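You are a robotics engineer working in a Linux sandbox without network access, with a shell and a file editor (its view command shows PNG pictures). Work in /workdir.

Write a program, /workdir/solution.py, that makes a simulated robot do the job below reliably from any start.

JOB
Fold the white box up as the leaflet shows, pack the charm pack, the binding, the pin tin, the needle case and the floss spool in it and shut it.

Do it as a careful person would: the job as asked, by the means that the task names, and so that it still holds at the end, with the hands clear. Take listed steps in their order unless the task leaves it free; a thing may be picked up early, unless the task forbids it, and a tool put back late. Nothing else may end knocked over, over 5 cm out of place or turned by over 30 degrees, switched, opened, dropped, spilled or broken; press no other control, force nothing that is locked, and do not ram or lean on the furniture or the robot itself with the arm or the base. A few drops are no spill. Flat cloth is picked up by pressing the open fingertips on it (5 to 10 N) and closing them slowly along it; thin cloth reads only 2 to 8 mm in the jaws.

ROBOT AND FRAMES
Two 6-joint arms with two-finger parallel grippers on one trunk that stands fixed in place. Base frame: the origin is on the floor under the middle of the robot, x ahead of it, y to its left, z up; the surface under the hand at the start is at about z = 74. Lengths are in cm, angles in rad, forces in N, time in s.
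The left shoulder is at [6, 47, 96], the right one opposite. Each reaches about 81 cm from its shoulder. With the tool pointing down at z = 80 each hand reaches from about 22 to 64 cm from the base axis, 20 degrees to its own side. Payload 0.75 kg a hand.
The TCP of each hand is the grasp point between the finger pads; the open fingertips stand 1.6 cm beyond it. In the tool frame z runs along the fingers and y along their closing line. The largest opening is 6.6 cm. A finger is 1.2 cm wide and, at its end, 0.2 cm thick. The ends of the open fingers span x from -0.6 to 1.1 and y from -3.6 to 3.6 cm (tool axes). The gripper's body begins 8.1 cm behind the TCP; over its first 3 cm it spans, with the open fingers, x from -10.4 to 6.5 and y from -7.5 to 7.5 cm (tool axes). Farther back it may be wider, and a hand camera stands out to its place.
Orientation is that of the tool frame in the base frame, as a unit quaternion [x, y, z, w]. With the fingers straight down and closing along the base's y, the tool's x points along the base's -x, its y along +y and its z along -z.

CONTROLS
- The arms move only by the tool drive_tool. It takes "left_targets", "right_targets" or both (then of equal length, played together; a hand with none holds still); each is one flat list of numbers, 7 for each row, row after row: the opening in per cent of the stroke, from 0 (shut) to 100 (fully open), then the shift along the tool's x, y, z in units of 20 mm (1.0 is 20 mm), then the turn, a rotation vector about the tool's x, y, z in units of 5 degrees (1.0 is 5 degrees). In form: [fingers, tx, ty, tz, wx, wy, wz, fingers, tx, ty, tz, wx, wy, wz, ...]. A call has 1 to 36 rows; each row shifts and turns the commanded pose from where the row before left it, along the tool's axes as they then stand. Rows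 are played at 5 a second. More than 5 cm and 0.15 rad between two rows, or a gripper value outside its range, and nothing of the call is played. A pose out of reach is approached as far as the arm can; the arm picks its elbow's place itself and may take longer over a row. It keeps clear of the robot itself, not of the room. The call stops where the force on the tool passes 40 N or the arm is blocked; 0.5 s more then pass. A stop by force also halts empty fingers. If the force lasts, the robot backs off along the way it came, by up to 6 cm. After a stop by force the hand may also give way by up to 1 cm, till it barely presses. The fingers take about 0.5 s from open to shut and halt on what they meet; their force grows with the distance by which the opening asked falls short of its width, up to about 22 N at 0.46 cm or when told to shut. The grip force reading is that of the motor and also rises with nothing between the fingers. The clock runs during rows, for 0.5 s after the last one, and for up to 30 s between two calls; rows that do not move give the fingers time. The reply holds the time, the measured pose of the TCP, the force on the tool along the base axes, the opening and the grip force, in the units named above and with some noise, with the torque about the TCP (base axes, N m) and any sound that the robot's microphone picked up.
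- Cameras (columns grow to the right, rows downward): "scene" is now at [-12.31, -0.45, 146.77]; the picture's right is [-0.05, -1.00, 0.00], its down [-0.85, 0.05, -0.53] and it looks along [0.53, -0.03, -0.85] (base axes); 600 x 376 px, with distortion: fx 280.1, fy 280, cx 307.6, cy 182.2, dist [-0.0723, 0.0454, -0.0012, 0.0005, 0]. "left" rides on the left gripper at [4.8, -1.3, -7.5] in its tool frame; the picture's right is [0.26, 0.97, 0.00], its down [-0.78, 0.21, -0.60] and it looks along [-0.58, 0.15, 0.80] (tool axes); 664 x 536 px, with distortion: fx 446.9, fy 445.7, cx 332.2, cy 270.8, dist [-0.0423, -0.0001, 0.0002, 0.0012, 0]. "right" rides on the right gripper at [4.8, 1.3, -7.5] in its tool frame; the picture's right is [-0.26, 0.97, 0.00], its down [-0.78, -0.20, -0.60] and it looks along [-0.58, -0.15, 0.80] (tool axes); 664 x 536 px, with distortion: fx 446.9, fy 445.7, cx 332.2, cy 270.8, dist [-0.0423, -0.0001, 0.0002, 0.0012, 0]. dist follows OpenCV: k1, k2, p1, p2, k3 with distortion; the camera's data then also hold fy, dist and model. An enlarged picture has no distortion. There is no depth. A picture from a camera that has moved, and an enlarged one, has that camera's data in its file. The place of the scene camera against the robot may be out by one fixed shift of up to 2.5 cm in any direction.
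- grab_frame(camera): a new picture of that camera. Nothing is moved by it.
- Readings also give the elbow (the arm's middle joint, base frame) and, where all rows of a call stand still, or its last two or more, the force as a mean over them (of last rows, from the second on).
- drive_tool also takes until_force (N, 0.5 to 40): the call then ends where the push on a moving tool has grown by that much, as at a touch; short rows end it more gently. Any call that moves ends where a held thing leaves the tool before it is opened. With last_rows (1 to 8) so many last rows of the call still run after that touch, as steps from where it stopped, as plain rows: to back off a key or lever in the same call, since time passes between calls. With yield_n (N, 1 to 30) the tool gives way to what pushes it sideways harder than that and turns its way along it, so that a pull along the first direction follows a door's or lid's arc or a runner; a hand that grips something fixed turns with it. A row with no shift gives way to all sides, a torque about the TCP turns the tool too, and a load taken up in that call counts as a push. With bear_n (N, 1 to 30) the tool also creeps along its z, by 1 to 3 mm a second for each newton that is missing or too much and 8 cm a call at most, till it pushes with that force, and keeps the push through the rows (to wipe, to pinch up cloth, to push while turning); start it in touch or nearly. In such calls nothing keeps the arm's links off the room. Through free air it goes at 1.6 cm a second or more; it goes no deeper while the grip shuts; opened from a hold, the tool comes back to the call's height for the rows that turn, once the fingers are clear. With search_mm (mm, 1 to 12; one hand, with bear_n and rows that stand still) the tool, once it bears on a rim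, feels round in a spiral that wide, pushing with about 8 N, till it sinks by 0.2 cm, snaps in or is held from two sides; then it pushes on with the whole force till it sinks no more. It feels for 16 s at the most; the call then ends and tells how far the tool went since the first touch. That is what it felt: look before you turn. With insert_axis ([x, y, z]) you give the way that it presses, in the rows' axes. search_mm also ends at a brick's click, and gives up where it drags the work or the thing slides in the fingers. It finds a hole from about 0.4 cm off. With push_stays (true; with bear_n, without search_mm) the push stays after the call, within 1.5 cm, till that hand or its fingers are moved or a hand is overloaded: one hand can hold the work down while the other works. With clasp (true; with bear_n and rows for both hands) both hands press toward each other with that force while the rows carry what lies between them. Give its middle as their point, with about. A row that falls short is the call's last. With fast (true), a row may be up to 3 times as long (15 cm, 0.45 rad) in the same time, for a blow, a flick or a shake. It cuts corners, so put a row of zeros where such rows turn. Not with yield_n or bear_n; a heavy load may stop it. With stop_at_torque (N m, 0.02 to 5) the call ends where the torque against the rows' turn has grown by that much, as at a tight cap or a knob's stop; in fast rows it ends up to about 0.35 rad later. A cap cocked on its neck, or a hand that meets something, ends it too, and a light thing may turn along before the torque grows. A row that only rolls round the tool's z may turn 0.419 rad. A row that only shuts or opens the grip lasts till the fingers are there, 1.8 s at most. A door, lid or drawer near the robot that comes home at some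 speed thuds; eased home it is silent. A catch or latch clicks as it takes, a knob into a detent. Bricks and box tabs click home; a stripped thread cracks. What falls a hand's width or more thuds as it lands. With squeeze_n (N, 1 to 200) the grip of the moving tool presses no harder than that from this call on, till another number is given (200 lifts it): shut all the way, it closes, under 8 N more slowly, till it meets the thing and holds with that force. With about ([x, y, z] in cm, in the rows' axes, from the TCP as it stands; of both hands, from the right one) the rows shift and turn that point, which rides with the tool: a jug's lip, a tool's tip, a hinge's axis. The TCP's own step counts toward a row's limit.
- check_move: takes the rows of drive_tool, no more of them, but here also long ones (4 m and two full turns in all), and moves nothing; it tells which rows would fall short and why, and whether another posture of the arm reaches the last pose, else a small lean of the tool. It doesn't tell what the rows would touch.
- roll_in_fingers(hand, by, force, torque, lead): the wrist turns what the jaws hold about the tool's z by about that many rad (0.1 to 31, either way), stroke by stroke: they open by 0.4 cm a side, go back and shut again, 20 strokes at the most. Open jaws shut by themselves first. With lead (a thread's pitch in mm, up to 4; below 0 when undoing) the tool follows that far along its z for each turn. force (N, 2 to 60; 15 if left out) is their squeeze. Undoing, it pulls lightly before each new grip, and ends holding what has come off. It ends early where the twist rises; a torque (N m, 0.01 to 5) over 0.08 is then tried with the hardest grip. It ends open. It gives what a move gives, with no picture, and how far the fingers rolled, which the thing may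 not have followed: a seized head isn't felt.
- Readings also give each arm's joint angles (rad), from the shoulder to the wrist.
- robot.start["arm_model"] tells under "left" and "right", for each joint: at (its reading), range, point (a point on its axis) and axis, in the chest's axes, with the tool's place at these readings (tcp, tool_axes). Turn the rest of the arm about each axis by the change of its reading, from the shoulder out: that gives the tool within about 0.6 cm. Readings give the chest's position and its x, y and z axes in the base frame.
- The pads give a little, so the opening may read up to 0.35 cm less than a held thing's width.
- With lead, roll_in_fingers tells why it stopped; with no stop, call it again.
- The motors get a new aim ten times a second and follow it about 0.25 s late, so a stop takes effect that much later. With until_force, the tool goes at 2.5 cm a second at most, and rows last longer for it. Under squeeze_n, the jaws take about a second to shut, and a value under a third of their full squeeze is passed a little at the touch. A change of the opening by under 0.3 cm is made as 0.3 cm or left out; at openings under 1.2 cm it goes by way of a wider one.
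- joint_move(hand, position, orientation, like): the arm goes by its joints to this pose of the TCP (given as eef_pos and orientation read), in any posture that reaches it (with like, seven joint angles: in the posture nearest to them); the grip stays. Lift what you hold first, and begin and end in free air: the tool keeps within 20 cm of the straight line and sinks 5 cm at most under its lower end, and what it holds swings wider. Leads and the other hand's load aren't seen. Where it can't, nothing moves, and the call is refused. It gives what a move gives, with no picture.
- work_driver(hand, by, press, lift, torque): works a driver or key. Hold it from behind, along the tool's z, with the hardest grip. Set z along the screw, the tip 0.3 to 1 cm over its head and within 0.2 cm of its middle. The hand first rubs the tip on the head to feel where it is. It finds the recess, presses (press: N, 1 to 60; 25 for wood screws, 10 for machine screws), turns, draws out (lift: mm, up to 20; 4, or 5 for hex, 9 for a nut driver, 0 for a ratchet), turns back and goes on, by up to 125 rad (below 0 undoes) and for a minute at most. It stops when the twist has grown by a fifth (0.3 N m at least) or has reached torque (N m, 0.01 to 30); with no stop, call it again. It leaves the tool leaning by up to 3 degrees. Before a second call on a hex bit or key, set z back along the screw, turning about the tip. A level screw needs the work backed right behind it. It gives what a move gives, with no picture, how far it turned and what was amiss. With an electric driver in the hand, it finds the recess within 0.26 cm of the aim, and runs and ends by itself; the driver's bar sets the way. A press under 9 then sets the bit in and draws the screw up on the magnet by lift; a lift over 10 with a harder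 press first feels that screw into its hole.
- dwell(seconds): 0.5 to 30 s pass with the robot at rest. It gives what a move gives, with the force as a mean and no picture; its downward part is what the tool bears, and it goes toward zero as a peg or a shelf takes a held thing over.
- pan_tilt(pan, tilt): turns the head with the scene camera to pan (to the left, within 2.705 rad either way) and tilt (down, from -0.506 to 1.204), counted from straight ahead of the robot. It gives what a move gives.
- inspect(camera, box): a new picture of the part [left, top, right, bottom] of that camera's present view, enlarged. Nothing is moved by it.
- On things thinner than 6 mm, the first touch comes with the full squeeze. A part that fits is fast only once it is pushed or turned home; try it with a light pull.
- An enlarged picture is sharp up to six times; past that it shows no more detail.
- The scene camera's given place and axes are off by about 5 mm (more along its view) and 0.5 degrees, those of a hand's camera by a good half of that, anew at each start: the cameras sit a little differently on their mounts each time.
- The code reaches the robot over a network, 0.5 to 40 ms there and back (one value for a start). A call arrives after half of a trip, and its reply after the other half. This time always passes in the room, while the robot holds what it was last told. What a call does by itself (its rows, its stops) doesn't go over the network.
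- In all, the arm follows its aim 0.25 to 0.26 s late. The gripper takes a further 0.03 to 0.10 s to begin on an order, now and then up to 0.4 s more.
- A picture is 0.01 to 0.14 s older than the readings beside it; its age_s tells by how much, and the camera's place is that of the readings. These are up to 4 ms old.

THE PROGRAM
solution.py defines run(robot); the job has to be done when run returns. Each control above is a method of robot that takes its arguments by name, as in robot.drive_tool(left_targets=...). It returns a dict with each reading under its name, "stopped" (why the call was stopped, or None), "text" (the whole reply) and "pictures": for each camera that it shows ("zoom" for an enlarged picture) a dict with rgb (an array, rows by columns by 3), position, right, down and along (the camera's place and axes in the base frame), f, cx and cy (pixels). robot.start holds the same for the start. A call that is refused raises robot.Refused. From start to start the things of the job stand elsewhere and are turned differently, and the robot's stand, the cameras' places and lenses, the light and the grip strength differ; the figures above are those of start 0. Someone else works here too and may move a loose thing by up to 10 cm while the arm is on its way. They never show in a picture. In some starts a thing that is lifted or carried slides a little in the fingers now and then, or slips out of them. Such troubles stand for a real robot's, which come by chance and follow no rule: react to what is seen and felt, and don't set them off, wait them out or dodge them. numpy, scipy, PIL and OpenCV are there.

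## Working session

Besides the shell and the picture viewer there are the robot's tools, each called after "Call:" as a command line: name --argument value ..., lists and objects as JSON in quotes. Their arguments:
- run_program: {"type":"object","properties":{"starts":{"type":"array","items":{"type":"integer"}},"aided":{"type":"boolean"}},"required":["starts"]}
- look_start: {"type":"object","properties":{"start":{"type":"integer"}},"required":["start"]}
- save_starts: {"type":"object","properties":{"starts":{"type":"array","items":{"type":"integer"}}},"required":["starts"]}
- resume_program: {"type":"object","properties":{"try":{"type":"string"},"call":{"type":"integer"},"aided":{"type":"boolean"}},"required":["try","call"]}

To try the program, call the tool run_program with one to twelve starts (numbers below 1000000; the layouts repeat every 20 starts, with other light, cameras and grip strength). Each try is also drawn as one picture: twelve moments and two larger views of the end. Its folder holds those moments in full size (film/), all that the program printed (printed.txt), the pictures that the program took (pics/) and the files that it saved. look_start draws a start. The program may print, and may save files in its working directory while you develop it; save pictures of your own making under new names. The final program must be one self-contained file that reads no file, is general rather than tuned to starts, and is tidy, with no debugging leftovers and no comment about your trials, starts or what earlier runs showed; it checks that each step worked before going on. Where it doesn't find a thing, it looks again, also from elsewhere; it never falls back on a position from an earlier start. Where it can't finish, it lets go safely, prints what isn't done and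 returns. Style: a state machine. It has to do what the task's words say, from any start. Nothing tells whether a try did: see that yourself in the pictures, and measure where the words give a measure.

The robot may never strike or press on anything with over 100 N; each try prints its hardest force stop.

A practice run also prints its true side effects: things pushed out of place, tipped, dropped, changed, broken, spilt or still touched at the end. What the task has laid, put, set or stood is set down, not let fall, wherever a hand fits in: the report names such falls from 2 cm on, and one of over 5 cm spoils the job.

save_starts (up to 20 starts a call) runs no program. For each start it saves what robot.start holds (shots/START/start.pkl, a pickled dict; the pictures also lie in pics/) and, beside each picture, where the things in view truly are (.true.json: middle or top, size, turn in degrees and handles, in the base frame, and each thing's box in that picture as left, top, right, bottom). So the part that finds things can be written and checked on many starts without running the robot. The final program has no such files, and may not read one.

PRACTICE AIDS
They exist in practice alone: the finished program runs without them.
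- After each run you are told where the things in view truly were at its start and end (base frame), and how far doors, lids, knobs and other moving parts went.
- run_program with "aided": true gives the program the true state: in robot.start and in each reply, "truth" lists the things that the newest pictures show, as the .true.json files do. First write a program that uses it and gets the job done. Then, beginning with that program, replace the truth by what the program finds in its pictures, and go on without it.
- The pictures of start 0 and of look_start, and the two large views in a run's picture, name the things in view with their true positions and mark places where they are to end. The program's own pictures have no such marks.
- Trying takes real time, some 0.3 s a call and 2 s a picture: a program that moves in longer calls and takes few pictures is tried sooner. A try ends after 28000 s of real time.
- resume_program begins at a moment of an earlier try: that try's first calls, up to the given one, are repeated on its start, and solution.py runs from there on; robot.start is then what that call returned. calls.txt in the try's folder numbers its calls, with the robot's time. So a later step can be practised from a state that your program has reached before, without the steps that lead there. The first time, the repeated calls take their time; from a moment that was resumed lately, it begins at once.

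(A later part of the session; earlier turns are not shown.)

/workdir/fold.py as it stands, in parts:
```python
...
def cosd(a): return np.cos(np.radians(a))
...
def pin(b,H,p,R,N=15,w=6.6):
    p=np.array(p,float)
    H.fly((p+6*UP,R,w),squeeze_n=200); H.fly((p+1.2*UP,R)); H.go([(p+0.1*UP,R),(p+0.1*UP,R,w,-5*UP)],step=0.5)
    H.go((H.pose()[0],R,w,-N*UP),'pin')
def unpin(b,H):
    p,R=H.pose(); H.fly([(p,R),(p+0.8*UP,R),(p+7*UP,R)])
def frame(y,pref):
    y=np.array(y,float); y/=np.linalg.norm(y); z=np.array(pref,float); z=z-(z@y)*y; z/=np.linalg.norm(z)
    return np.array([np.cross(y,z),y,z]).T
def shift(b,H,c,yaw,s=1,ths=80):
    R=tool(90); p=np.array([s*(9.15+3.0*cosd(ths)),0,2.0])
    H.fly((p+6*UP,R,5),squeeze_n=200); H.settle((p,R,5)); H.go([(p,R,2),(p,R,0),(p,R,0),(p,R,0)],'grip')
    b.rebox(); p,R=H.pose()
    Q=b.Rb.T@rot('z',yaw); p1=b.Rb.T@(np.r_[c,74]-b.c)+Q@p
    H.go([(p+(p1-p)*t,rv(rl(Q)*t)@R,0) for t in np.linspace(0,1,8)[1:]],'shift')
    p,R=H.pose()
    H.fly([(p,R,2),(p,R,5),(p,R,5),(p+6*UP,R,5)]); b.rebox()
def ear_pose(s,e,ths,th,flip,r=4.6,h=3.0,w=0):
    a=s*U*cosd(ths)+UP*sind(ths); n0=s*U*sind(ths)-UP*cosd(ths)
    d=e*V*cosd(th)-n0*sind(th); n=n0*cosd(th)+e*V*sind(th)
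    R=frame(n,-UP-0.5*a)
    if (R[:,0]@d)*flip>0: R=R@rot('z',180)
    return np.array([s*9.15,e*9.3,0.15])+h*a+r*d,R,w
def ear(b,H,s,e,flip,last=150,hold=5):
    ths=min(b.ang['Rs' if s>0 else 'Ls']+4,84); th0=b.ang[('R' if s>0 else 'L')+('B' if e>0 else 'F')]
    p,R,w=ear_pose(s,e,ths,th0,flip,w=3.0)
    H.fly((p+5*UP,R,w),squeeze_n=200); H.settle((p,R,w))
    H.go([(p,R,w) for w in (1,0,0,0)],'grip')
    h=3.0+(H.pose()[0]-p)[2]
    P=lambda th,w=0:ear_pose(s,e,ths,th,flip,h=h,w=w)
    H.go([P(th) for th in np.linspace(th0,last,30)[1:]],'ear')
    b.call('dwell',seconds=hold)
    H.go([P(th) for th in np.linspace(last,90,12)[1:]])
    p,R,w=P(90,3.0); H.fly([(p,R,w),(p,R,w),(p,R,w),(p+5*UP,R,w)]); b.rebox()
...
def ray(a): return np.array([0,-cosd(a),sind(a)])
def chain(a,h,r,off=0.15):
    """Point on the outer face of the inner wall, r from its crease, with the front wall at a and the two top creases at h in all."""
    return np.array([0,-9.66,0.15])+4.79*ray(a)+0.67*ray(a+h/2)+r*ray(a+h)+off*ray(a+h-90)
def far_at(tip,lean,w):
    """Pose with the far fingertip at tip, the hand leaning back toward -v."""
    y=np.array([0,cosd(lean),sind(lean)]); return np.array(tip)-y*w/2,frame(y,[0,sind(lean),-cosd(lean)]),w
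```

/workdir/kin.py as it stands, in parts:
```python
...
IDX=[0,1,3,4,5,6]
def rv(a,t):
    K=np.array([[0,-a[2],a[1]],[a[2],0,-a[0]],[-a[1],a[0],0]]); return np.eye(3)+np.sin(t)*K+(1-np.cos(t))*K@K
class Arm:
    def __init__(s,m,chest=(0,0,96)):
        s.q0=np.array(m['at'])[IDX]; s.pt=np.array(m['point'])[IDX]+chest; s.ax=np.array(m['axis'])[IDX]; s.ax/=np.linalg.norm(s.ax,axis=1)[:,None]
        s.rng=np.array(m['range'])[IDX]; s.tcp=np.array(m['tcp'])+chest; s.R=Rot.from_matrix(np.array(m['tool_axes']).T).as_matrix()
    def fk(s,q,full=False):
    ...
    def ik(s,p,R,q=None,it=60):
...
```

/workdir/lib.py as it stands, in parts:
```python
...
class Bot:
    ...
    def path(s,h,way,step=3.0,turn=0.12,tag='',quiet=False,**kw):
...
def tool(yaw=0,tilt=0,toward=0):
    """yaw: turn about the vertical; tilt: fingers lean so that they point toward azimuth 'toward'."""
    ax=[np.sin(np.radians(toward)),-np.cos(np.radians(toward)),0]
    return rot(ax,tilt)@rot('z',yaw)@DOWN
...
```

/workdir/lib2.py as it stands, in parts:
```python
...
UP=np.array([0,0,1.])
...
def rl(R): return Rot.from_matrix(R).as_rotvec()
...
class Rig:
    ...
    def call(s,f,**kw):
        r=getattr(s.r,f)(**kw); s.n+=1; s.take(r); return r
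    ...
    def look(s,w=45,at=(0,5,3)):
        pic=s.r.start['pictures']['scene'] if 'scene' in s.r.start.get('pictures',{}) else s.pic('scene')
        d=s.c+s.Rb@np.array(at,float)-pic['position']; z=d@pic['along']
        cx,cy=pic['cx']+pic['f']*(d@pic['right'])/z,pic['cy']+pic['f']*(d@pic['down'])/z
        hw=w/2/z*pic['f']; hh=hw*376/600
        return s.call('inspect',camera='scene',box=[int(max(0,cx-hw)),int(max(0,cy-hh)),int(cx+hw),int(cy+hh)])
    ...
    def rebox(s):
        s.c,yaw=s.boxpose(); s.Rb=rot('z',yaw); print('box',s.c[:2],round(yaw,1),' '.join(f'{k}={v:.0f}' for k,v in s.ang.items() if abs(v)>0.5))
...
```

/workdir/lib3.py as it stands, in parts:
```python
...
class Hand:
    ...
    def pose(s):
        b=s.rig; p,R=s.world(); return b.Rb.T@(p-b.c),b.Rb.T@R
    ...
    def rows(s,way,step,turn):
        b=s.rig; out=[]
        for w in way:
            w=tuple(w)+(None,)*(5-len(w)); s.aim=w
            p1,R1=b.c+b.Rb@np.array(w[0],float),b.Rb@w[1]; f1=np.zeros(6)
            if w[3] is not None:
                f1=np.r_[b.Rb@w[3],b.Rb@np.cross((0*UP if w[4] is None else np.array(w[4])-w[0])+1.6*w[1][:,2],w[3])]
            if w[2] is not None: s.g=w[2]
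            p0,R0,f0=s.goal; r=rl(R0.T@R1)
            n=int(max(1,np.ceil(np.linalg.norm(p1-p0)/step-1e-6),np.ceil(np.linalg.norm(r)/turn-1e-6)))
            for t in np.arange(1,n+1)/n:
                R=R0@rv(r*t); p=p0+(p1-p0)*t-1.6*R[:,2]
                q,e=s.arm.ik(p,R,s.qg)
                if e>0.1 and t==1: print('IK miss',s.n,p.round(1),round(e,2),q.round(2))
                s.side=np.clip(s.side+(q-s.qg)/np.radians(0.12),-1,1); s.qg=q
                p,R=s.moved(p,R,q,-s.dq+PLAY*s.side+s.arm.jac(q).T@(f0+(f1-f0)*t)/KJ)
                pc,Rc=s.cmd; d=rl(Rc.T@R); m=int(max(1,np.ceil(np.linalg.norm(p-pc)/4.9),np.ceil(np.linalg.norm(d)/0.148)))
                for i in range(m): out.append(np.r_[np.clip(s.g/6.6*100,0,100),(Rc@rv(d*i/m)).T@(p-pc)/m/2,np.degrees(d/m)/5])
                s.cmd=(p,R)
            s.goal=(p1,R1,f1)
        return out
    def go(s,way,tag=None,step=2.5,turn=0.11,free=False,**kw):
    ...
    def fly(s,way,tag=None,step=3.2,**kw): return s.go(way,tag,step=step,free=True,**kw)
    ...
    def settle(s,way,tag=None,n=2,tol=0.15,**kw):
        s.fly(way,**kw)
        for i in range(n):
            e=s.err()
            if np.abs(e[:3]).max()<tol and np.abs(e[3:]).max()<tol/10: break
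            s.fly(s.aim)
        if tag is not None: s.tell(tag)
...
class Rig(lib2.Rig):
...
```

View /workdir/runs/023_start0/film.png

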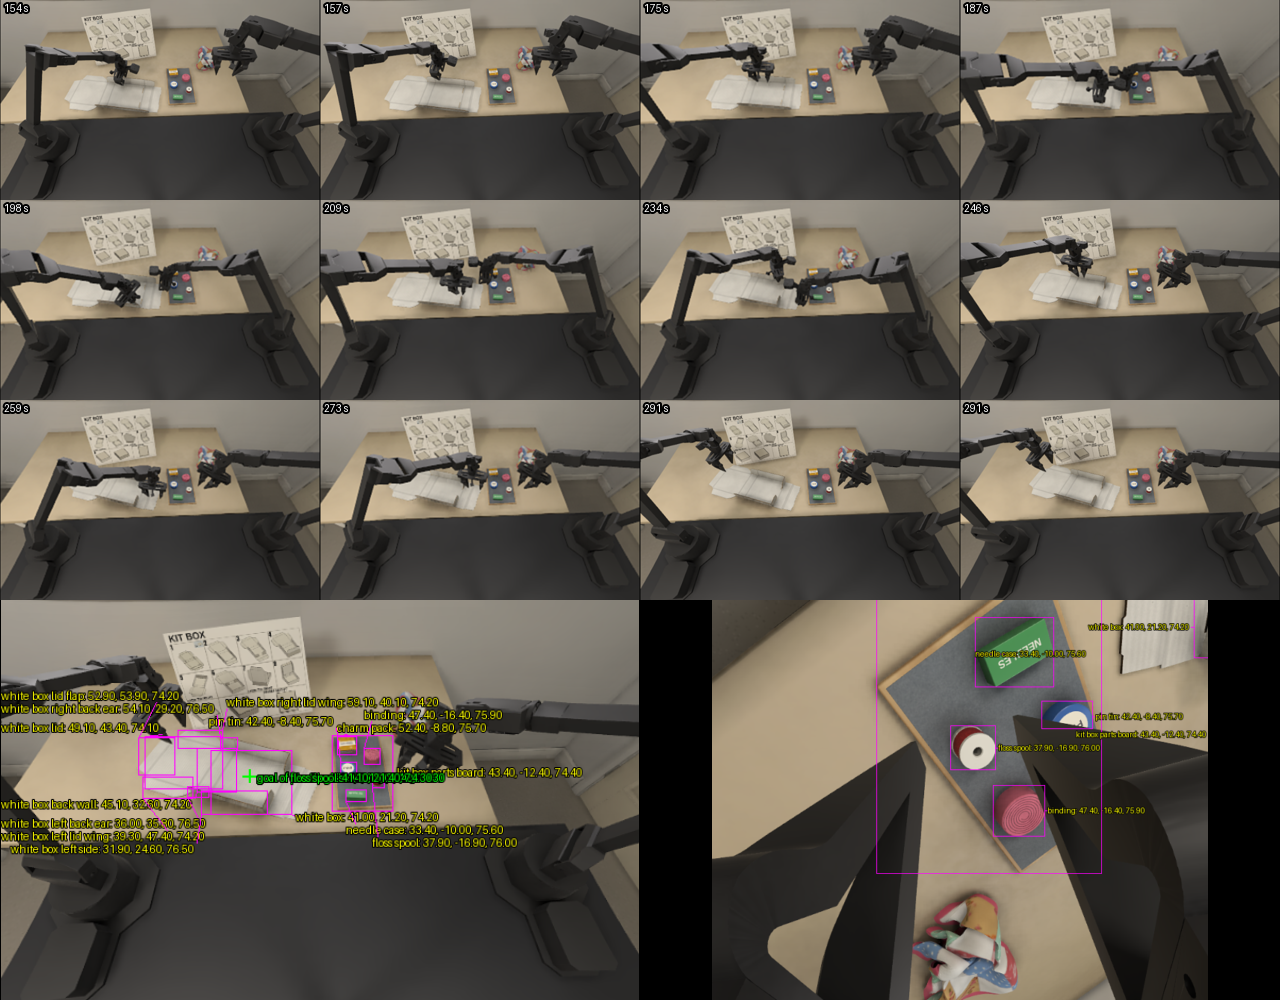

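```bash
cd /workdir && python3 - <<'EOF'
s=open('/workdir/fold.py').read()
s=s.replace("def ear_pose(s,e,ths,th,flip,r=4.6,h=3.0,w=0):","""def approach(b,H,p,near=52):
    d=(b.c+b.Rb@p-H.arm.pt[0])*[1,1,0]; n=np.linalg.norm(d)
    return b.Rb.T@d/n*np.tan(np.arcsin(np.clip((n-near)/21.6,0,0.7)))-UP
def ear_pose(b,H,s,e,ths,th,flip,r=4.6,h=3.0,w=0):""")
s=s.replace("    R=frame(n,-UP-0.5*a)\n","    p=np.array([s*9.15,e*9.3,0.15])+h*a+r*d; R=frame(n,approach(b,H,p))\n")
s=s.replace("return np.array([s*9.15,e*9.3,0.15])+h*a+r*d,R,w","return p,R,w")
s=s.replace("ear_pose(s,e,","ear_pose(b,H,s,e,")
s=s.replace("    H.go([P(th) for th in np.linspace(th0,last,30)[1:]],'ear')\n","    for part in np.array_split(np.linspace(th0,last,31)[1:],3): H.go([P(th) for th in part],'ear')\n")
s+='''def lift_flap(b,H):
    l=20; E=lambda a,h,o=0:chain(a,h,4.48-o,0)
    p=E(0,0)-0.6*V
    H.fly(far_at(p+6*UP,l,0),squeeze_n=200); H.settle(far_at(p+1.0*UP,l,0))
    p[2]=0.1
    H.go([far_at(p,l,0),far_at(p,l,0)+(-5*UP,)],'down',step=0.5); z=H.pose()[0][2]
    p[2]=z
    H.go([far_at(p+d*V,l,0)+(-3*UP+f*V,) for d,f in ((0.2,2),(0.4,3),(0.55,6),(0.6,8))],'edge')
    dv=H.pose()[0][1]+19.6; dz=z-0.15
    for part in ([(0,4,7),(0,10,7),(0,20,6),(0,30,5),(2,40,4)],[(5,50,3),(12,58,2),(20,62,2),(30,62,2),(40,62,2)],[(50,62,2),(60,62,2),(70,60,2),(80,60,2),(90,60,2)]):
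        H.go([far_at(E(a,h)+dv*V+dz*UP,l+a/6,0)+(f*V,) for a,h,f in part],'lift')
    b.call('dwell',seconds=5)
    p=H.pose()[0]
    H.fly([far_at(p+[0,-2,1],30,0),far_at(p+[0,-6,1],30,0),far_at(p+[0,-12,3],30,0)],'off')
def drag(b,H,d):
    p,R=H.pose(); H.go([(p+np.array(d)*t,R,None,-10*UP+5*np.array(d)/np.linalg.norm(d)) for t in np.linspace(0,1,8)[1:]])
    H.go((H.pose()[0],R,None,-16*UP),'drag'); b.rebox()
'''
open('/workdir/fold.py','w').write(s)
EOF
cat > solution.py <<'EOF'
import sys; sys.path.insert(0,'/workdir')
from fold import *
def run(robot):
    b=Rig(robot,resume=108); L,R=b.L,b.R; b.look(); b.rebox()
    L.fly(((6,0,11),tool(90)))
    shift(b,L,(37.5,21),-5)
    L.fly(((-9,-12,10),tool(-90)))
    ear(b,L,-1,-1,1)
    L.fly(((9,-12,10),tool(90)))
    ear(b,L,1,-1,-1)
    print('MARK',b.n)
    L.fly(((6,0,11),tool(90)))
    shift(b,L,(35.5,19),-7)
    pin(b,L,(0,6,0),tool(90,15,-90),16); b.rebox()
    R.fly(((0,-35,16),tool(0,20,90))); b.look()
    print('MARK',b.n)
    lift_flap(b,R); b.look()
EOF
```

```text
(no output)
```

Call:
resume_program --try "018_start0" --call 108 --aided true

```text
start 0: the program ran to its end; ended at 256 s after 55 calls; force stops 0; side effects: kit box is still touched; picture: runs/024_start0/film.png
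truly, at the start (base frame, cm): white box middle [43.1, 22.2, 74.1], turned -6.0 degrees; charm pack middle [52.4, -8.8, 75.7], turned -86.0 degrees; white box inside top [43.1, 22.4, 74.3], turned -6.0 degrees; binding middle [47.4, -16.4, 75.9], turned -90.0 degrees; pin tin middle [42.4, -8.4, 75.7], turned -90.0 degrees; needle case middle [33.4, -10.0, 75.6], turned -96.0 degrees; floss spool middle [37.9, -16.9, 76.0], turned -90.0 degrees; white box left side middle [31.6, 23.5, 74.1], turned to 0.0 degrees (shut 90.0, open 0.0); white box front wall middle [41.8, 10.2, 74.1], turned to -0.0 degrees (shut 90.0, open 0.0); white box wall top middle [41.5, 7.5, 74.1], turned to -0.0 degrees (shut 90.0, open 0.0); white box left front ear middle [30.3, 11.3, 74.1], turned to -0.0 degrees (shut 90.0, open 0.0); white box back wall middle [44.5, 34.2, 74.1], turned to -0.0 degrees (shut 90.0, open 0.0); white box right side middle [54.6, 20.9, 74.1], turned to 0.0 degrees (shut 90.0, open 0.0); white box inner wall middle [41.2, 4.8, 74.1], turned to 0.0 degrees (shut 90.0, open 0.0); white box left back ear middle [33.0, 35.4, 74.1], turned to 0.0 degrees (shut 90.0, open 0.0); white box right front ear middle [53.2, 8.8, 74.1], turned to -0.0 degrees (shut 90.0, open 0.0)
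truly, at the end (base frame, cm): white box middle [36.0, 19.7, 74.1], turned -8.0 degrees; charm pack middle [52.4, -8.8, 75.7], turned -86.0 degrees; white box inside top [36.0, 19.9, 74.3], turned -8.0 degrees; binding middle [47.4, -16.4, 75.9], turned -90.0 degrees; pin tin middle [42.4, -8.4, 75.7], turned -90.0 degrees; needle case middle [33.4, -10.0, 75.6], turned -96.0 degrees; floss spool middle [37.9, -16.9, 76.0], turned -90.0 degrees; white box back wall middle [37.6, 31.7, 74.1], turned to 0.2 degrees (shut 90.0, open 0.0); white box inner wall middle [34.2, 6.5, 80.9], turned to 6.8 degrees (shut 90.0, open 0.0); white box wall top middle [34.3, 7.1, 78.3], turned to 18.5 degrees (shut 90.0, open 0.0); white box left back ear middle [27.8, 32.9, 76.4], turned to 1.3 degrees (shut 90.0, open 0.0); white box right back ear middle [47.5, 30.3, 76.4], turned to -1.2 degrees (shut 90.0, open 0.0); white box left side middle [26.2, 21.0, 76.4], turned to 72.2 degrees (shut 90.0, open 0.0); white box right side middle [45.9, 18.4, 76.4], turned to 70.2 degrees (shut 90.0, open 0.0); white box front wall middle [34.5, 8.7, 76.1], turned to 52.0 degrees (shut 90.0, open 0.0); white box left front ear middle [27.5, 10.6, 77.3], turned to 74.2 degrees (shut 90.0, open 0.0)
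truly, parts that move: white box left side turns from 90 (shut) to 0 (open) degrees: 0 at the start, 0 to 89.8 on the way, 72.2 at the end; white box front wall turns from 90 (shut) to 0 (open) degrees: -0 at the start, -0 to 95.7 on the way, 52 at the end; white box wall top turns from 90 (shut) to 0 (open) degrees: -0 at the start, -0 to 41.4 on the way, 18.5 at the end; white box left front ear turns from 90 (shut) to 0 (open) degrees: -0 at the start, -0.1 to 120 on the way, 74.2 at the end; white box back wall turns from 90 (shut) to 0 (open) degrees: -0 at the start, -1.7 to 0.8 on the way, 0.2 at the end; white box right side turns from 90 (shut) to 0 (open) degrees: 0 at the start, 0 to 90.9 on the way, 70.2 at the end; white box inner wall turns from 90 (shut) to 0 (open) degrees: 0 at the start, -0.1 to 18.1 on the way, 6.8 at the end; white box left back ear turns from 90 (shut) to 0 (open) degrees: 0 at the start, -0.1 to 4.6 on the way, 1.3 at the end
F=1
[124] ear l p=[ -5.9 -12.4   3.6] e=[ 0.26 -0.13 -0.06] [-0.4 -0.2  0.1] F=[-3  6  0] w=0.2 | box[-5.8  3.4  0.7] yaw30 tilt2 Fw=2 Ls=82 LB=2 LF=21
[125] ear l p=[-5.1 -8.5  3.5] e=[ 0.1   0.04 -0.3 ] [0.  0.1 0. ] F=[ 5 -6 -5] w=0.2 | box[-6.2  3.5  0.4] yaw30 tilt1 Ls=89 LB=4 LF=70
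[126] ear l p=[-7.2 -5.4  3.5] e=[ 0.12 -0.11  0.06] [-0.2 -0.   0.2] F=[ 6 -5 -3] w=0.3 | box[-6.2  3.4  0.3] yaw30 tilt1 Bw=1 Ls=90 LB=4 LF=120
box [32.1 24.8] 24.2 Rs=80 RB=-1 RF=-1 Fw=1 Ls=81 LB=4 LF=61
[133] grip l p=[  9.6 -13.9   3. ] e=[ 0.05 -0.03 -0.13] [ 0.1 -0.  -0.4] F=[ 3 -5  0] w=0.2 | Rs=83 Bw=-0 Ls=80 LF=61
[134] ear l p=[  6.  -12.4   3. ] e=[-0.   -0.06 -0.32] [ 0.5 -0.1  0.1] F=[  5 -11  -4] w=0.2 | box[7.4 3.8 0.4] yaw-36 tilt1 Rs=86 Bw=-2 RF=13 Ls=77
[135] ear l p=[ 4.9 -8.5  3.2] e=[-0.03 -0.01 -0.24] [ 0.1  0.  -0. ] F=[ 2 -7 -5] w=0.2 | box[11.1  3.7  0.2] yaw-51 tilt0 Rs=90 Bw=0 RF=48
[136] ear l p=[ 7.3 -5.5  3.4] e=[ 0.09 -0.22  0.15] [-0.  -0.2 -0.4] F=[-4  5  2] w=0.23 | box[11.2  3.4  0.3] yaw-51 tilt1 RF=98
box [41.  32.7] -27.3 Rs=80 RB=-1 RF=44 Fw=1 Ls=77 LB=4 LF=61
MARK 139
[143] grip l p=[ 9.6 -0.1  1.9] e=[-0.11 -0.1  -0.11] [-0.2  0.4 -0.1] F=[4 0 6] w=0.2 | box[0.3 0.  0.1] yaw-0 tilt0 Rs=88 Bw=0 RF=44
box [41.3 32.6] -27.7 Rs=88 RB=-1 RF=44 Fw=1 Ls=77 LB=4 LF=61
[144] shift l p=[  9.9 -11.3   1.9] e=[0.01 0.22 0.01] [ 0.3 -0.  -0.4] F=[-9  3  3] w=0.2 | box[  1.2 -14.4   0.2] yaw20 tilt0 Rs=89
box [35.7 19.3] -7.3 Rs=80 RB=-1 RF=44 Ls=77 LB=4 LF=61
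[149] pin l p=[0.2 6.  0. ] e=[ 0.03  0.06 -0.06] [ 0.6  0.1 -1.1] F=[-8  1 20] w=6.57 | Rs=80 LB=1
box [35.7 19.3] -7.3 Rs=80 RB=-1 RF=44 Ls=77 LB=1 LF=61
MARK 152
[155] down r p=[ -0.  -20.2  -0. ] e=[-0.04 -0.02 -0.11] [0.  0.  0.2] F=[0 1 8] w=0.0 | 
[156] edge r p=[ -0.  -19.4   0. ] e=[-0.    0.17  0.03] [ 0.6  0.7 -1.2] F=[ -3 -23  11] w=0.0 | box[0.2 0.3 0.1] yaw-0 tilt0 
[157] lift r p=[  0.1 -18.7   2.7] e=[ 0.09 -0.48 -0.73] [-0.6  1.1 -1.2] F=[ -2 -15  -3] w=0.0 | box[0.2 0.4 0.1] yaw0 tilt0 Fw=5 Wt=12 Iw=12
[158] lift r p=[  0.2 -12.3   8.2] e=[0.17 0.11 0.13] [ 0.4  0.5 -0.8] F=[ -5 -13   2] w=0.0 | box[0.2 0.4 0.1] yaw-0 tilt0 RF=63 Fw=40 Ls=71 Wt=41 LF=66 Iw=18
[159] lift r p=[ 0.1 -4.9  8.1] e=[0.06 0.4  0.47] [ 0.7 -0.  -0.4] F=[ -5 -14   4] w=0.0 | box[0.2 0.4 0.1] yaw-0 tilt0 RF=110 Fw=95 Ls=72 Wt=34 LF=108 Iw=15
[161] off r p=[  0.2 -16.8  10.7] e=[ 0.11 -0.04 -0.33] [-0.2  0.  -0.1] F=[ 5 11 -3] w=0.0 | box[0.2 0.4 0.1] yaw-0 tilt0 Rs=70 RF=111 Fw=52 Wt=18 LF=74 Iw=7
```

```bash
cd /workdir && head -18 runs/024_start0/printed.txt | cut -c1-200
```

```text
box [36.5 20.2] -9.6 Rs=80 RB=-1 RF=-1 Ls=77
[117] grip l p=[10.   0.   2.2] e=[0.3  0.02 0.21] [ 0.1 -0.8  0.3] F=[ 0 -1  0] w=0.2 | box[ 0.8 -0.1  0.2] yaw0 tilt0 Rs=90
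box [37.3 20. ] -9.2 Rs=90 RB=-1 RF=-1 Ls=77
[118] shift l p=[9.3 1.7 2.2] e=[ 0.18  0.06 -0.02] [-0.2 -0.7 -0.1] F=[ 6 -4  0] w=0.2 | box[0.2 1.1 0.2] yaw4 tilt0 
box [37.6 21. ] -5.0 Rs=80 RB=-1 RF=-1 Ls=77
[123] grip l p=[ -9.4 -14.    3.1] e=[ 0.24 -0.12 -0.03] [ 0.2 -0.3  0.5] F=[-3  6  2] w=0.2 | box[0.2 0.  0.2] yaw1 tilt0 Rs=80 Ls=79 LF=1
[124] ear l p=[ -5.9 -12.4   3.6] e=[ 0.26 -0.13 -0.06] [-0.4 -0.2  0.1] F=[-3  6  0] w=0.2 | box[-5.8  3.4  0.7] yaw30 tilt2 Fw=2 Ls=82 LB=2 LF=21
[125] ear l p=[-5.1 -8.5  3.5] e=[ 0.1   0.04 -0.3 ] [0.  0.1 0. ] F=[ 5 -6 -5] w=0.2 | box[-6.2  3.5  0.4] yaw30 tilt1 Ls=89 LB=4 LF=70
[126] ear l p=[-7.2 -5.4  3.5] e=[ 0.12 -0.11  0.06] [-0.2 -0.   0.2] F=[ 6 -5 -3] w=0.3 | box[-6.2  3.4  0.3] yaw30 tilt1 Bw=1 Ls=90 LB=4 LF=120
box [32.1 24.8] 24.2 Rs=80 RB=-1 RF=-1 Fw=1 Ls=81 LB=4 LF=61
[133] grip l p=[  9.6 -13.9   3. ] e=[ 0.05 -0.03 -0.13] [ 0.1 -0.  -0.4] F=[ 3 -5  0] w=0.2 | Rs=83 Bw=-0 Ls=80 LF=61
[134] ear l p=[  6.  -12.4   3. ] e=[-0.   -0.06 -0.32] [ 0.5 -0.1  0.1] F=[  5 -11  -4] w=0.2 | box[7.4 3.8 0.4] yaw-36 tilt1 Rs=86 Bw=-2 RF=13 Ls=77
[135] ear l p=[ 4.9 -8.5  3.2] e=[-0.03 -0.01 -0.24] [ 0.1  0.  -0. ] F=[ 2 -7 -5] w=0.2 | box[11.1  3.7  0.2] yaw-51 tilt0 Rs=90 Bw=0 RF=48
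[136] ear l p=[ 7.3 -5.5  3.4] e=[ 0.09 -0.22  0.15] [-0.  -0.2 -0.4] F=[-4  5  2] w=0.23 | box[11.2  3.4  0.3] yaw-51 tilt1 RF=98
box [41.  32.7] -27.3 Rs=80 RB=-1 RF=44 Fw=1 Ls=77 LB=4 LF=61
MARK 139
[143] grip l p=[ 9.6 -0.1  1.9] e=[-0.11 -0.1  -0.11] [-0.2  0.4 -0.1] F=[4 0 6] w=0.2 | box[0.3 0.  0.1] yaw-0 tilt0 Rs=88 Bw=0 RF=44
box [41.3 32.6] -27.7 Rs=88 RB=-1 RF=44 Fw=1 Ls=77 LB=4 LF=61
```

```bash
cd /workdir
python3 - <<'EOF'
s=open('/workdir/fold.py').read()
s=s.replace("R=frame(n,approach(b,H,p))","R=frame(n,approach(b,H,p)+(0.4*d if flip>0 else 0))")
s=s.replace("    for part in np.array_split(np.linspace(th0,last,31)[1:],3): H.go([P(th) for th in part],'ear')\n","    H.go([P(th) for th in np.linspace(th0,last,31)[1:]],'ear')\n")
s+='''def roll_in(b,H,a0,h0,r=3.2):
    def P(a,h,w=6.6,back=0):
        tip=chain(a,h,r,0.15+back)-0.3*ray(a+h)*0-V*0.35*np.clip((170-a-h)/60,0,1)
        l=np.interp(h,[90,165],[28,0])
        if h>=90: w=min(6.6,(tip[1]+9.83+np.interp(h,[90,110],[1.5,0]))/cosd(l))
        return far_at(tip,l,w)
    p,R,w=P(a0,h0,4,2.0)
    H.fly((p+5*UP,R,w),squeeze_n=200); H.settle((p,R,w))
    H.go([P(a0+(90-a0)*t,h0+(max(h0,60)-h0)*t,4+2.6*t) for t in np.linspace(0,1,8)],'up')
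    for hs in (range(65,91,5),range(95,121,5),range(125,151,5),range(155,181,5)):
        H.go([P(90,h) for h in hs],'roll')
    p,R,w=P(90,180); H.go([(p,R,0)]*5,'squeeze'); b.look()
    p,R=H.pose(); H.fly([(p,R,3)]*3+[(p+7*UP,R,3)],'off')
'''
open('/workdir/fold.py','w').write(s)
EOF
cat > solution.py <<'EOF'
import sys; sys.path.insert(0,'/workdir')
from fold import *
def run(robot):
    b=Rig(robot,resume=108); L,R=b.L,b.R; b.look(); b.rebox()
    L.fly(((6,0,11),tool(90)))
    shift(b,L,(37,19.5),-5)
    Rp=tool(90,30,90)
    L.fly(((-9,-5,12),tool(-90))); R.fly(((0,-35,16),Rp))
    pin(b,R,(6,-17.6,0),Rp,14,0)
    ear(b,L,-1,-1,1)
    L.fly(((4,2,12),tool(90)))
    unpin(b,R); pin(b,R,(-4,-17.6,0),Rp,14,0)
    ear(b,L,1,-1,-1)
    L.fly(((6,0,11),tool(90))); unpin(b,R); R.fly(((0,-30,14),tool(0,20,90)))
    pin(b,L,(0,6,0),tool(90,15,-90),16); b.look(); b.rebox()
    print('MARK',b.n)
    lift_flap(b,R)
    drag(b,L,b.Rb.T@(np.array([34,12.5,74])-b.c)); b.look()
    print('MARK',b.n)
    roll_in(b,R,b.ang['Fw'],b.ang['Wt']+b.ang['Iw']); b.look(); b.rebox()
EOF
sed -i "s/,'lift')/)/; s/,'down',step=0.5)/,step=0.5)/; s/,'grip')/)/" fold.py
```

```text
(no output)
```

Call:
resume_program --try "018_start0" --call 108 --aided true

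```text
start 0: the program ran to its end; ended at 278 s after 76 calls; force stops 3, the hardest at 44 N; side effects: kit box is still touched; picture: runs/025_start0/film.png
truly, at the start (base frame, cm): white box middle [43.1, 22.2, 74.1], turned -6.0 degrees; charm pack middle [52.4, -8.8, 75.7], turned -86.0 degrees; white box inside top [43.1, 22.4, 74.3], turned -6.0 degrees; binding middle [47.4, -16.4, 75.9], turned -90.0 degrees; pin tin middle [42.4, -8.4, 75.7], turned -90.0 degrees; needle case middle [33.4, -10.0, 75.6], turned -96.0 degrees; floss spool middle [37.9, -16.9, 76.0], turned -90.0 degrees; white box left side middle [31.6, 23.5, 74.1], turned to 0.0 degrees (shut 90.0, open 0.0); white box front wall middle [41.8, 10.2, 74.1], turned to -0.0 degrees (shut 90.0, open 0.0); white box wall top middle [41.5, 7.5, 74.1], turned to -0.0 degrees (shut 90.0, open 0.0); white box left front ear middle [30.3, 11.3, 74.1], turned to -0.0 degrees (shut 90.0, open 0.0); white box back wall middle [44.5, 34.2, 74.1], turned to -0.0 degrees (shut 90.0, open 0.0); white box right side middle [54.6, 20.9, 74.1], turned to 0.0 degrees (shut 90.0, open 0.0); white box inner wall middle [41.2, 4.8, 74.1], turned to 0.0 degrees (shut 90.0, open 0.0); white box left back ear middle [33.0, 35.4, 74.1], turned to 0.0 degrees (shut 90.0, open 0.0); white box right front ear middle [53.2, 8.8, 74.1], turned to -0.0 degrees (shut 90.0, open 0.0)
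truly, at the end (base frame, cm): white box middle [34.2, 13.2, 74.1], turned -4.0 degrees; charm pack middle [52.0, -11.3, 75.7], turned -77.0 degrees; white box inside top [34.2, 13.4, 74.3], turned -4.0 degrees; binding middle [48.1, -19.5, 75.9], turned -81.0 degrees; pin tin middle [42.0, -12.3, 75.7], turned -82.0 degrees; needle case middle [33.3, -15.1, 75.6], turned -89.0 degrees; floss spool middle [38.8, -21.3, 76.0], turned -82.0 degrees; white box back wall middle [35.0, 25.3, 74.2], turned to 0.0 degrees (shut 90.0, open 0.0); white box front wall middle [33.5, 1.1, 74.2], turned to 0.3 degrees (shut 90.0, open 0.0); white box right front ear middle [40.3, 3.3, 77.0], turned to 86.6 degrees (shut 90.0, open 0.0); white box wall top middle [33.3, -1.6, 74.2], turned to 0.6 degrees (shut 90.0, open 0.0); white box left side middle [24.5, 13.8, 76.5], turned to 76.5 degrees (shut 90.0, open 0.0); white box inner wall middle [33.2, -4.3, 74.2], turned to 0.5 degrees (shut 90.0, open 0.0); white box left back ear middle [25.3, 25.8, 76.5], turned to -0.1 degrees (shut 90.0, open 0.0); white box left front ear middle [23.8, 1.6, 76.5], turned to -0.1 degrees (shut 90.0, open 0.0); white box right side middle [43.8, 12.6, 76.5], turned to 80.0 degrees (shut 90.0, open 0.0)
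truly, parts that move: white box left side turns from 90 (shut) to 0 (open) degrees: 0 at the start, 0 to 76.9 on the way, 76.5 at the end; white box front wall turns from 90 (shut) to 0 (open) degrees: -0 at the start, -8.3 to 0.6 on the way, 0.3 at the end; white box wall top turns from 90 (shut) to 0 (open) degrees: -0 at the start, -0.6 to 2.5 on the way, 0.6 at the end; white box left front ear turns from 90 (shut) to 0 (open) degrees: -0 at the start, -0.1 to -0 on the way, -0.1 at the end; white box back wall turns from 90 (shut) to 0 (open) degrees: -0 at the start, -0.2 to 0.2 on the way, 0 at the end; white box right side turns from 90 (shut) to 0 (open) degrees: 0 at the start, 0 to 89.3 on the way, 80 at the end; white box inner wall turns from 90 (shut) to 0 (open) degrees: 0 at the start, -0.4 to 3.8 on the way, 0.5 at the end; white box left back ear turns from 90 (shut) to 0 (open) degrees: 0 at the start, -0.1 to 0 on the way, -0.1 at the end
.06 0.41 0.25 3.05]
IK miss left [25.6  7.4 78.6] 43.92 [1.07 0.43 2.06 0.41 0.25 3.05]
IK miss left [25.6  7.4 78.6] 43.92 [1.07 0.43 2.06 0.41 0.25 3.05]
IK miss left [25.6  7.4 78.6] 43.92 [1.07 0.43 2.06 0.41 0.25 3.05]
IK miss left [25.   7.5 84.2] 51.57 [1.1  0.28 2.06 0.14 0.39 3.05]
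IK miss left [25.4  7.5 84.3] 55.66 [1.11 0.28 2.06 0.01 0.37 3.05]
IK miss left [25.7  7.5 84.3] 59.88 [ 1.12  0.28  2.05 -0.11  0.38  3.05]
[129] ear l p=[ 1.6 -0.6 12. ] e=[9.82 4.7  2.9 ] [-26.7   8.6  87.1] F=[ 8 -5 -3] w=0.0 | 
box [36.8 19.4] -6.6 Rs=80 RB=-1 RF=-1 Ls=77
[138] pin r p=[ -4.  -17.5   0.7] e=[-0.05 -0.13  0.03] [-0.6 -0.7  1.5] F=[0 0 8] w=0.0 | 
[144] ear l p=[ 7.1 -5.4  4.1] e=[-0.14 -0.12  0.37] [-0.3 -0.  -0.2] F=[-11   4   0] w=0.2 | box[-0.1 -0.1  0.6] yaw-0 tilt2 Rs=86 RF=150 Fw=-8 Wt=2 Iw=4
box [36.6 19.4] -6.6 Rs=80 RB=-1 RF=87 Ls=77
[154] pin l p=[-0.1  6.  -0. ] e=[ 0.01  0.   -0.05] [ 0.6 -0.4 -0.7] F=[ 3 -2 19] w=6.6 | Rs=80 RF=87 Fw=0 Wt=0 Iw=0
box [36.6 19.4] -6.1 Rs=80 RB=-1 RF=87 Ls=77
MARK 156
[160] edge r p=[  0.1 -19.5   0. ] e=[0.06 0.07 0.03] [ 0.4  0.9 -1.5] F=[ -2 -22  10] w=0.0 | box[-0.   0.2  0.1] yaw0 tilt0 
[165] off r p=[ -0.3 -16.9  10.2] e=[ 0.29 -0.05 -0.5 ] [-0.4  0.4 -0.2] F=[ 6 11 -3] w=0.0 | box[-0.   0.3  0.1] yaw-0 tilt0 Wt=-1
[167] drag l p=[-2.4 -1.4  0. ] e=[ 0.01 -0.03 -0.  ] [ 0.9 -0.6 -1. ] F=[ 6 -5 16] w=6.57 | box[-1.7 -6.4  0.1] yaw3 tilt0 Wt=1 Iw=0
box [34.2 13.2] -3.5 Rs=80 RB=-1 RF=87 Ls=76 Wt=1
MARK 169
   STOP stopped in row 2 (right hand): the force on the tool passed its limit at 40 N (the reading
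   STOP stopped in row 2 (right hand): the force on the tool passed its limit at 44 N (the reading
   STOP stopped in row 2 (right hand): the force on the tool passed its limit at 40 N (the reading
[174] up r p=[ -0.1 -10.    5.3] e=[-0.07 -0.32 -0.36] [-0.8 -0.   0. ] F=[-5 -8  2] w=6.6 | 
[175] roll r p=[ 0.1 -8.9  3.8] e=[ 0.06 -0.24 -0.37] [-0.6  0.  -0.1] F=[-6 -9  3] w=6.11 | 
[176] roll r p=[ 0.1 -8.4  2.9] e=[ 0.14 -0.33 -0.34] [-0.9 -0.1 -0.2] F=[ -6 -11   2] w=3.7 | 
[177] roll r p=[ 0.1 -8.9  1.9] e=[ 0.15 -0.31 -0.35] [-0.7  0.  -0.3] F=[ -7 -14   2] w=2.57 | 
[178] roll r p=[ 0.1 -9.6  1.2] e=[ 0.1  -0.23 -0.54] [-0.9 -0.1  0.1] F=[ 6 13 -2] w=0.92 | 
[179] squeeze r p=[ 0.  -9.8  0.9] e=[ 0.01 -0.44 -0.88] [-1.1 -0.   0. ] F=[ 7 14 -2] w=0.0 | 
[182] off r p=[  0.1 -10.1   6.9] e=[ 0.09 -0.33 -1.  ] [-1.2 -0.  -0.1] F=[ 1  0 -4] w=3.0 | 
box [34.2 13.2] -3.7 Rs=80 RB=-1 RF=87 Ls=76 Wt=1
```

```bash
cd /workdir && python3 - <<'EOF'
s=open('/workdir/kin.py').read()
s=s.replace("s.rng=np.array(m['range'])[IDX];","s.rng=np.array(m['range'])[IDX]; s.roll=s.rng[5].copy(); s.rng[5]=[-9,9];")
open('/workdir/kin.py','w').write(s)
s=open('/workdir/lib3.py').read()
s=s.replace("""            n=int(max(1,np.ceil(np.linalg.norm(p1-p0)/step-1e-6),np.ceil(np.linalg.norm(r)/turn-1e-6)))
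            for t in np.arange(1,n+1)/n:
                R=R0@rv(r*t); p=""","""            swing=np.cross(R0[:,2],R1[:,2]); swing*=np.arctan2(np.linalg.norm(swing),R0[:,2]@R1[:,2])/max(np.linalg.norm(swing),1e-9)
            twist=rl((rv(swing)@R0).T@R1)[2]
            turned=lambda t:rv(swing*t)@R0@rv([0,0,twist*t])
            if abs(twist)>0.3:
                q=s.qg
                for t in np.linspace(0,1,7)[1:]: R=turned(t); q,e=s.arm.ik(p0+(p1-p0)*t-1.6*R[:,2],R,q)
                if abs(q[5])>np.pi: twist-=np.sign(twist)*2*np.pi
            n=int(max(1,np.ceil(np.linalg.norm(p1-p0)/step-1e-6),np.ceil(np.hypot(np.linalg.norm(swing),twist)/turn-1e-6)))
            for t in np.arange(1,n+1)/n:
                R=turned(t); p=""")
s=s.replace("if e>0.1 and t==1: print('IK miss',s.n,p.round(1),round(e,2),q.round(2))","if (e>0.1 or abs(q[5])>3.08) and not miss: miss=True; print('IK miss',s.n,p.round(1),round(e,2),q.round(2))")
s=s.replace("b=s.rig; out=[]\n","b=s.rig; out=[]; miss=False\n")
open('/workdir/lib3.py','w').write(s)
s=open('/workdir/fold.py').read()
a=s.index('def lift_flap');b=s.index('def drag')
s=s[:a]+'''def near_at(tip,lean,w=6.6):
    p,R,w=far_at(tip,lean,w); return p+R[:,1]*w,R,w
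def lift_flap(b,H,last=86):
    l=5; E=lambda a,h:chain(a,h,4.48,0)
    p=E(0,0)-0.7*V
    H.fly(near_at(p+6*UP,l),squeeze_n=200); H.settle(near_at(p+1.0*UP,l))
    p[2]=0.1; tip=lambda:H.pose()[0]-H.pose()[1][:,1]*H.w/2
    H.go([near_at(p,l),near_at(p,l)+(-4*UP,p)],step=0.5); p[2]=tip()[2]
    H.go([near_at(p+d*V,l)+(-n*UP+f*V,p) for d,f,n in ((0.2,2,3),(0.45,3,3),(0.65,6,3),(0.7,7,8),(0.7,7,12))],'edge')
    o=tip()-E(0,0); o[0]=0
    for part in ([(0,0,7,8),(0,4,7,10),(0,10,7,13),(0,20,6,17),(0,30,5,21),(2,40,4,25)],[(5,50,3,28)]+[(a,62,2,30) for a in (12,20,30,40,50,60,70,80,last)]):
        H.go([near_at(E(a,h)+o,l)+(f*V,E(a,h)) for a,h,f,l in part],'lift')
    b.call('dwell',seconds=5)
    p=tip()
    H.fly([near_at(p+[0,-2,2],30),near_at(p+[0,-6,3],30),near_at(p+[0,-14,5],30)],'off')
'''+s[b:]
open('/workdir/fold.py','w').write(s)
s=open('/workdir/solution.py').read()
s=s.replace("    lift_flap(b,R)\n","    lift_flap(b,R)\n    if b.ang['Fw']<30: return\n").replace("    ear(b,L,-1,-1,1)\n","    ear(b,L,-1,-1,1)\n    if b.ang['LF']<30: return\n")
open('/workdir/solution.py','w').write(s)
EOF
```

```text
(no output)
```

Call:
resume_program --try "018_start0" --call 108 --aided true

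```text
start 0: the program ran to its end; ended at 284 s after 70 calls; force stops 0; side effects: kit box is still touched; picture: runs/026_start0/film.png
truly, at the start (base frame, cm): white box middle [43.1, 22.2, 74.1], turned -6.0 degrees; charm pack middle [52.4, -8.8, 75.7], turned -86.0 degrees; white box inside top [43.1, 22.4, 74.3], turned -6.0 degrees; binding middle [47.4, -16.4, 75.9], turned -90.0 degrees; pin tin middle [42.4, -8.4, 75.7], turned -90.0 degrees; needle case middle [33.4, -10.0, 75.6], turned -96.0 degrees; floss spool middle [37.9, -16.9, 76.0], turned -90.0 degrees; white box left side middle [31.6, 23.5, 74.1], turned to 0.0 degrees (shut 90.0, open 0.0); white box front wall middle [41.8, 10.2, 74.1], turned to -0.0 degrees (shut 90.0, open 0.0); white box wall top middle [41.5, 7.5, 74.1], turned to -0.0 degrees (shut 90.0, open 0.0); white box left front ear middle [30.3, 11.3, 74.1], turned to -0.0 degrees (shut 90.0, open 0.0); white box back wall middle [44.5, 34.2, 74.1], turned to -0.0 degrees (shut 90.0, open 0.0); white box right side middle [54.6, 20.9, 74.1], turned to 0.0 degrees (shut 90.0, open 0.0); white box inner wall middle [41.2, 4.8, 74.1], turned to 0.0 degrees (shut 90.0, open 0.0); white box left back ear middle [33.0, 35.4, 74.1], turned to 0.0 degrees (shut 90.0, open 0.0); white box right front ear middle [53.2, 8.8, 74.1], turned to -0.0 degrees (shut 90.0, open 0.0)
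truly, at the end (base frame, cm): white box middle [34.0, 12.4, 74.1], turned -9.0 degrees; charm pack middle [52.4, -8.8, 75.7], turned -86.0 degrees; white box inside top [34.0, 12.5, 74.3], turned -9.0 degrees; binding middle [47.4, -16.4, 75.9], turned -90.0 degrees; pin tin middle [42.4, -8.4, 75.7], turned -90.0 degrees; needle case middle [33.4, -10.0, 75.6], turned -96.0 degrees; floss spool middle [37.9, -16.9, 76.0], turned -90.0 degrees; white box back wall middle [36.0, 24.3, 74.1], turned to 0.2 degrees (shut 90.0, open 0.0); white box inner wall middle [32.1, 1.1, 81.3], turned to 1.5 degrees (shut 90.0, open 0.0); white box wall top middle [32.0, 0.5, 78.6], turned to 41.9 degrees (shut 90.0, open 0.0); white box left side middle [24.5, 13.9, 76.5], turned to 77.4 degrees (shut 90.0, open 0.0); white box left back ear middle [26.4, 25.8, 76.5], turned to -0.1 degrees (shut 90.0, open 0.0); white box right side middle [43.4, 10.8, 76.5], turned to 80.5 degrees (shut 90.0, open 0.0); white box front wall middle [32.2, 1.6, 76.2], turned to 59.3 degrees (shut 90.0, open 0.0); white box right back ear middle [45.4, 22.6, 76.5], turned to -1.2 degrees (shut 90.0, open 0.0); white box left front ear middle [25.7, 4.2, 77.1], turned to 88.1 degrees (shut 90.0, open 0.0)
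truly, parts that move: white box left side turns from 90 (shut) to 0 (open) degrees: 0 at the start, 0 to 85.3 on the way, 77.4 at the end; white box front wall turns from 90 (shut) to 0 (open) degrees: -0 at the start, -5.1 to 103.6 on the way, 59.3 at the end; white box wall top turns from 90 (shut) to 0 (open) degrees: -0 at the start, -0.2 to 79.8 on the way, 41.9 at the end; white box left front ear turns from 90 (shut) to 0 (open) degrees: -0 at the start, -0.1 to 150.2 on the way, 88.1 at the end; white box back wall turns from 90 (shut) to 0 (open) degrees: -0 at the start, -0.4 to 0.3 on the way, 0.2 at the end; white box right side turns from 90 (shut) to 0 (open) degrees: 0 at the start, 0 to 89.2 on the way, 80.5 at the end; white box inner wall turns from 90 (shut) to 0 (open) degrees: 0 at the start, 0 to 13 on the way, 1.5 at the end; white box left back ear turns from 90 (shut) to 0 (open) degrees: 0 at the start, -0.1 to 0 on the way, -0.1 at the end
  6  3] w=0.23 | box[-0.1 -0.1  0.3] yaw-0 tilt1 Fw=-5 Ls=84 Wt=2 LF=150 Iw=2
box [37.  19.4] -6.1 Rs=80 RB=-1 RF=-1 Fw=-1 Ls=77 Wt=1 LF=87
[136] pin r p=[ -3.6 -17.2   0.7] e=[-0.02 -0.02 -0.02] [-0.7 -1.3  1.8] F=[-2  0 10] w=0.0 | box[0.1 0.2 0.2] yaw-0 tilt0 Fw=-0 Ls=77 Wt=0 LF=87 Iw=0
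[140] ear l p=[ 7.  -5.2  3.1] e=[-0.11  0.12  0.04] [0.1 0.4 0.4] F=[-11   5   3] w=0.23 | box[0.3 0.1 0.1] yaw-0 tilt0 Rs=87 RF=148
box [37.3 19.5] -6.4 Rs=80 RB=-1 RF=87 Fw=-1 Ls=77 LF=87
[150] pin l p=[0.2 5.9 0. ] e=[ 0.01 -0.01 -0.04] [ 0.8 -0.2 -1.1] F=[-5  0 18] w=6.6 | Rs=80 RF=87 Fw=-1
box [37.3 19.5] -6.9 Rs=80 RB=-1 RF=87 Fw=-1 Ls=77 LF=87
MARK 152
[156] edge r p=[ -0.2 -16.3   0.3] e=[-0.16  0.04  0.04] [ 0.8  1.1 -1.3] F=[ -3 -26  21] w=6.6 | Fw=0
[157] lift r p=[ -0.3 -15.9   3.7] e=[-0.31 -0.55 -1.  ] [-1.   1.1 -0.6] F=[ 6  3 -2] w=6.6 | box[-0.   0.2  0.1] yaw0 tilt0 Fw=4 Wt=10 Iw=10
IK miss right [36.8 15.7 84.7] 5.0 [1.06 1.22 0.23 0.21 1.17 1.14]
[158] lift r p=[-0.1 -3.2  9.4] e=[-0.12 -0.23  0.03] [ 0.4  0.1 -0.2] F=[ -5 -13   3] w=6.6 | box[0.1 0.3 0.1] yaw0 tilt0 Rs=79 RF=136 Fw=96 Wt=28 LF=123 Iw=13
[160] off r p=[ -0.2 -17.6  14.1] e=[-0.1  -0.49 -0.3 ] [-0.1  0.1 -0.3] F=[ 5 10 -2] w=6.53 | box[0.1 0.3 0.1] yaw-0 tilt0 Rs=75 RF=135 Fw=55 Ls=71 Wt=13 LF=87 Iw=1
[162] drag l p=[-2.3 -2.1 -0. ] e=[ 0.02 -0.05 -0.01] [ 1.  -0.3 -1.1] F=[-6  3 20] w=6.6 | box[-2.4 -7.4  0.1] yaw-3 tilt0 RF=86 Fw=50
box [34.  12.4] -9.6 Rs=75 RB=-1 RF=86 Fw=50 Ls=71 Wt=12 LF=87 Iw=1
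MARK 164
[168] up r p=[-0.  -9.6  5.7] e=[-0.03  0.03  0.01] [-0.1  0.1  0.2] F=[ -4 -11   4] w=6.53 | Rs=74 RF=130 Fw=98 Wt=30 LF=119 Iw=10
[169] roll r p=[-0.  -8.3  4.6] e=[-0.03  0.33  0.45] [ 0.4 -0.4  0.3] F=[-3 -9  7] w=6.07 | Rs=72 RF=143 Fw=102 Ls=69 Wt=49 LF=136 Iw=11
[170] roll r p=[-0.1 -7.2  5.1] e=[-0.06  0.8   1.8 ] [ 1.7 -0.8  0.3] F=[ -5 -17  17] w=3.89 | RF=144 Fw=104 Ls=70 Wt=54 LF=145
[171] roll r p=[-0.1 -6.6  5.3] e=[-0.09  1.91  3.03] [ 3.8 -1.   0.6] F=[-3 -8 18] w=2.61 | Rs=71 RF=149 Ls=72 Wt=56 LF=149
[172] roll r p=[-0.1 -6.9  5.4] e=[-0.07  2.46  3.68] [ 5.3 -1.8  0.7] F=[ 4 17 18] w=1.16 | Rs=75 RF=142 Fw=92 Ls=75 Wt=71 LF=143
[173] squeeze r p=[-0.1 -6.9  5.4] e=[-0.09  2.41  3.71] [ 5.1 -1.7  1. ] F=[ 2 13 18] w=0.0 | Rs=76 RF=138 Fw=85 Ls=76 Wt=80 LF=139 Iw=9
[176] off r p=[-0.2 -7.  11.6] e=[-0.11 -0.03 -0.85] [-0.8 -0.2  0.7] F=[ 1  1 -4] w=3.0 | Rs=80 RF=88 Fw=59 Ls=77 Wt=42 LF=88 Iw=2
box [34.  12.4] -9.5 Rs=80 RB=-1 RF=88 Fw=59 Ls=77 Wt=42 LF=88 Iw=2
```

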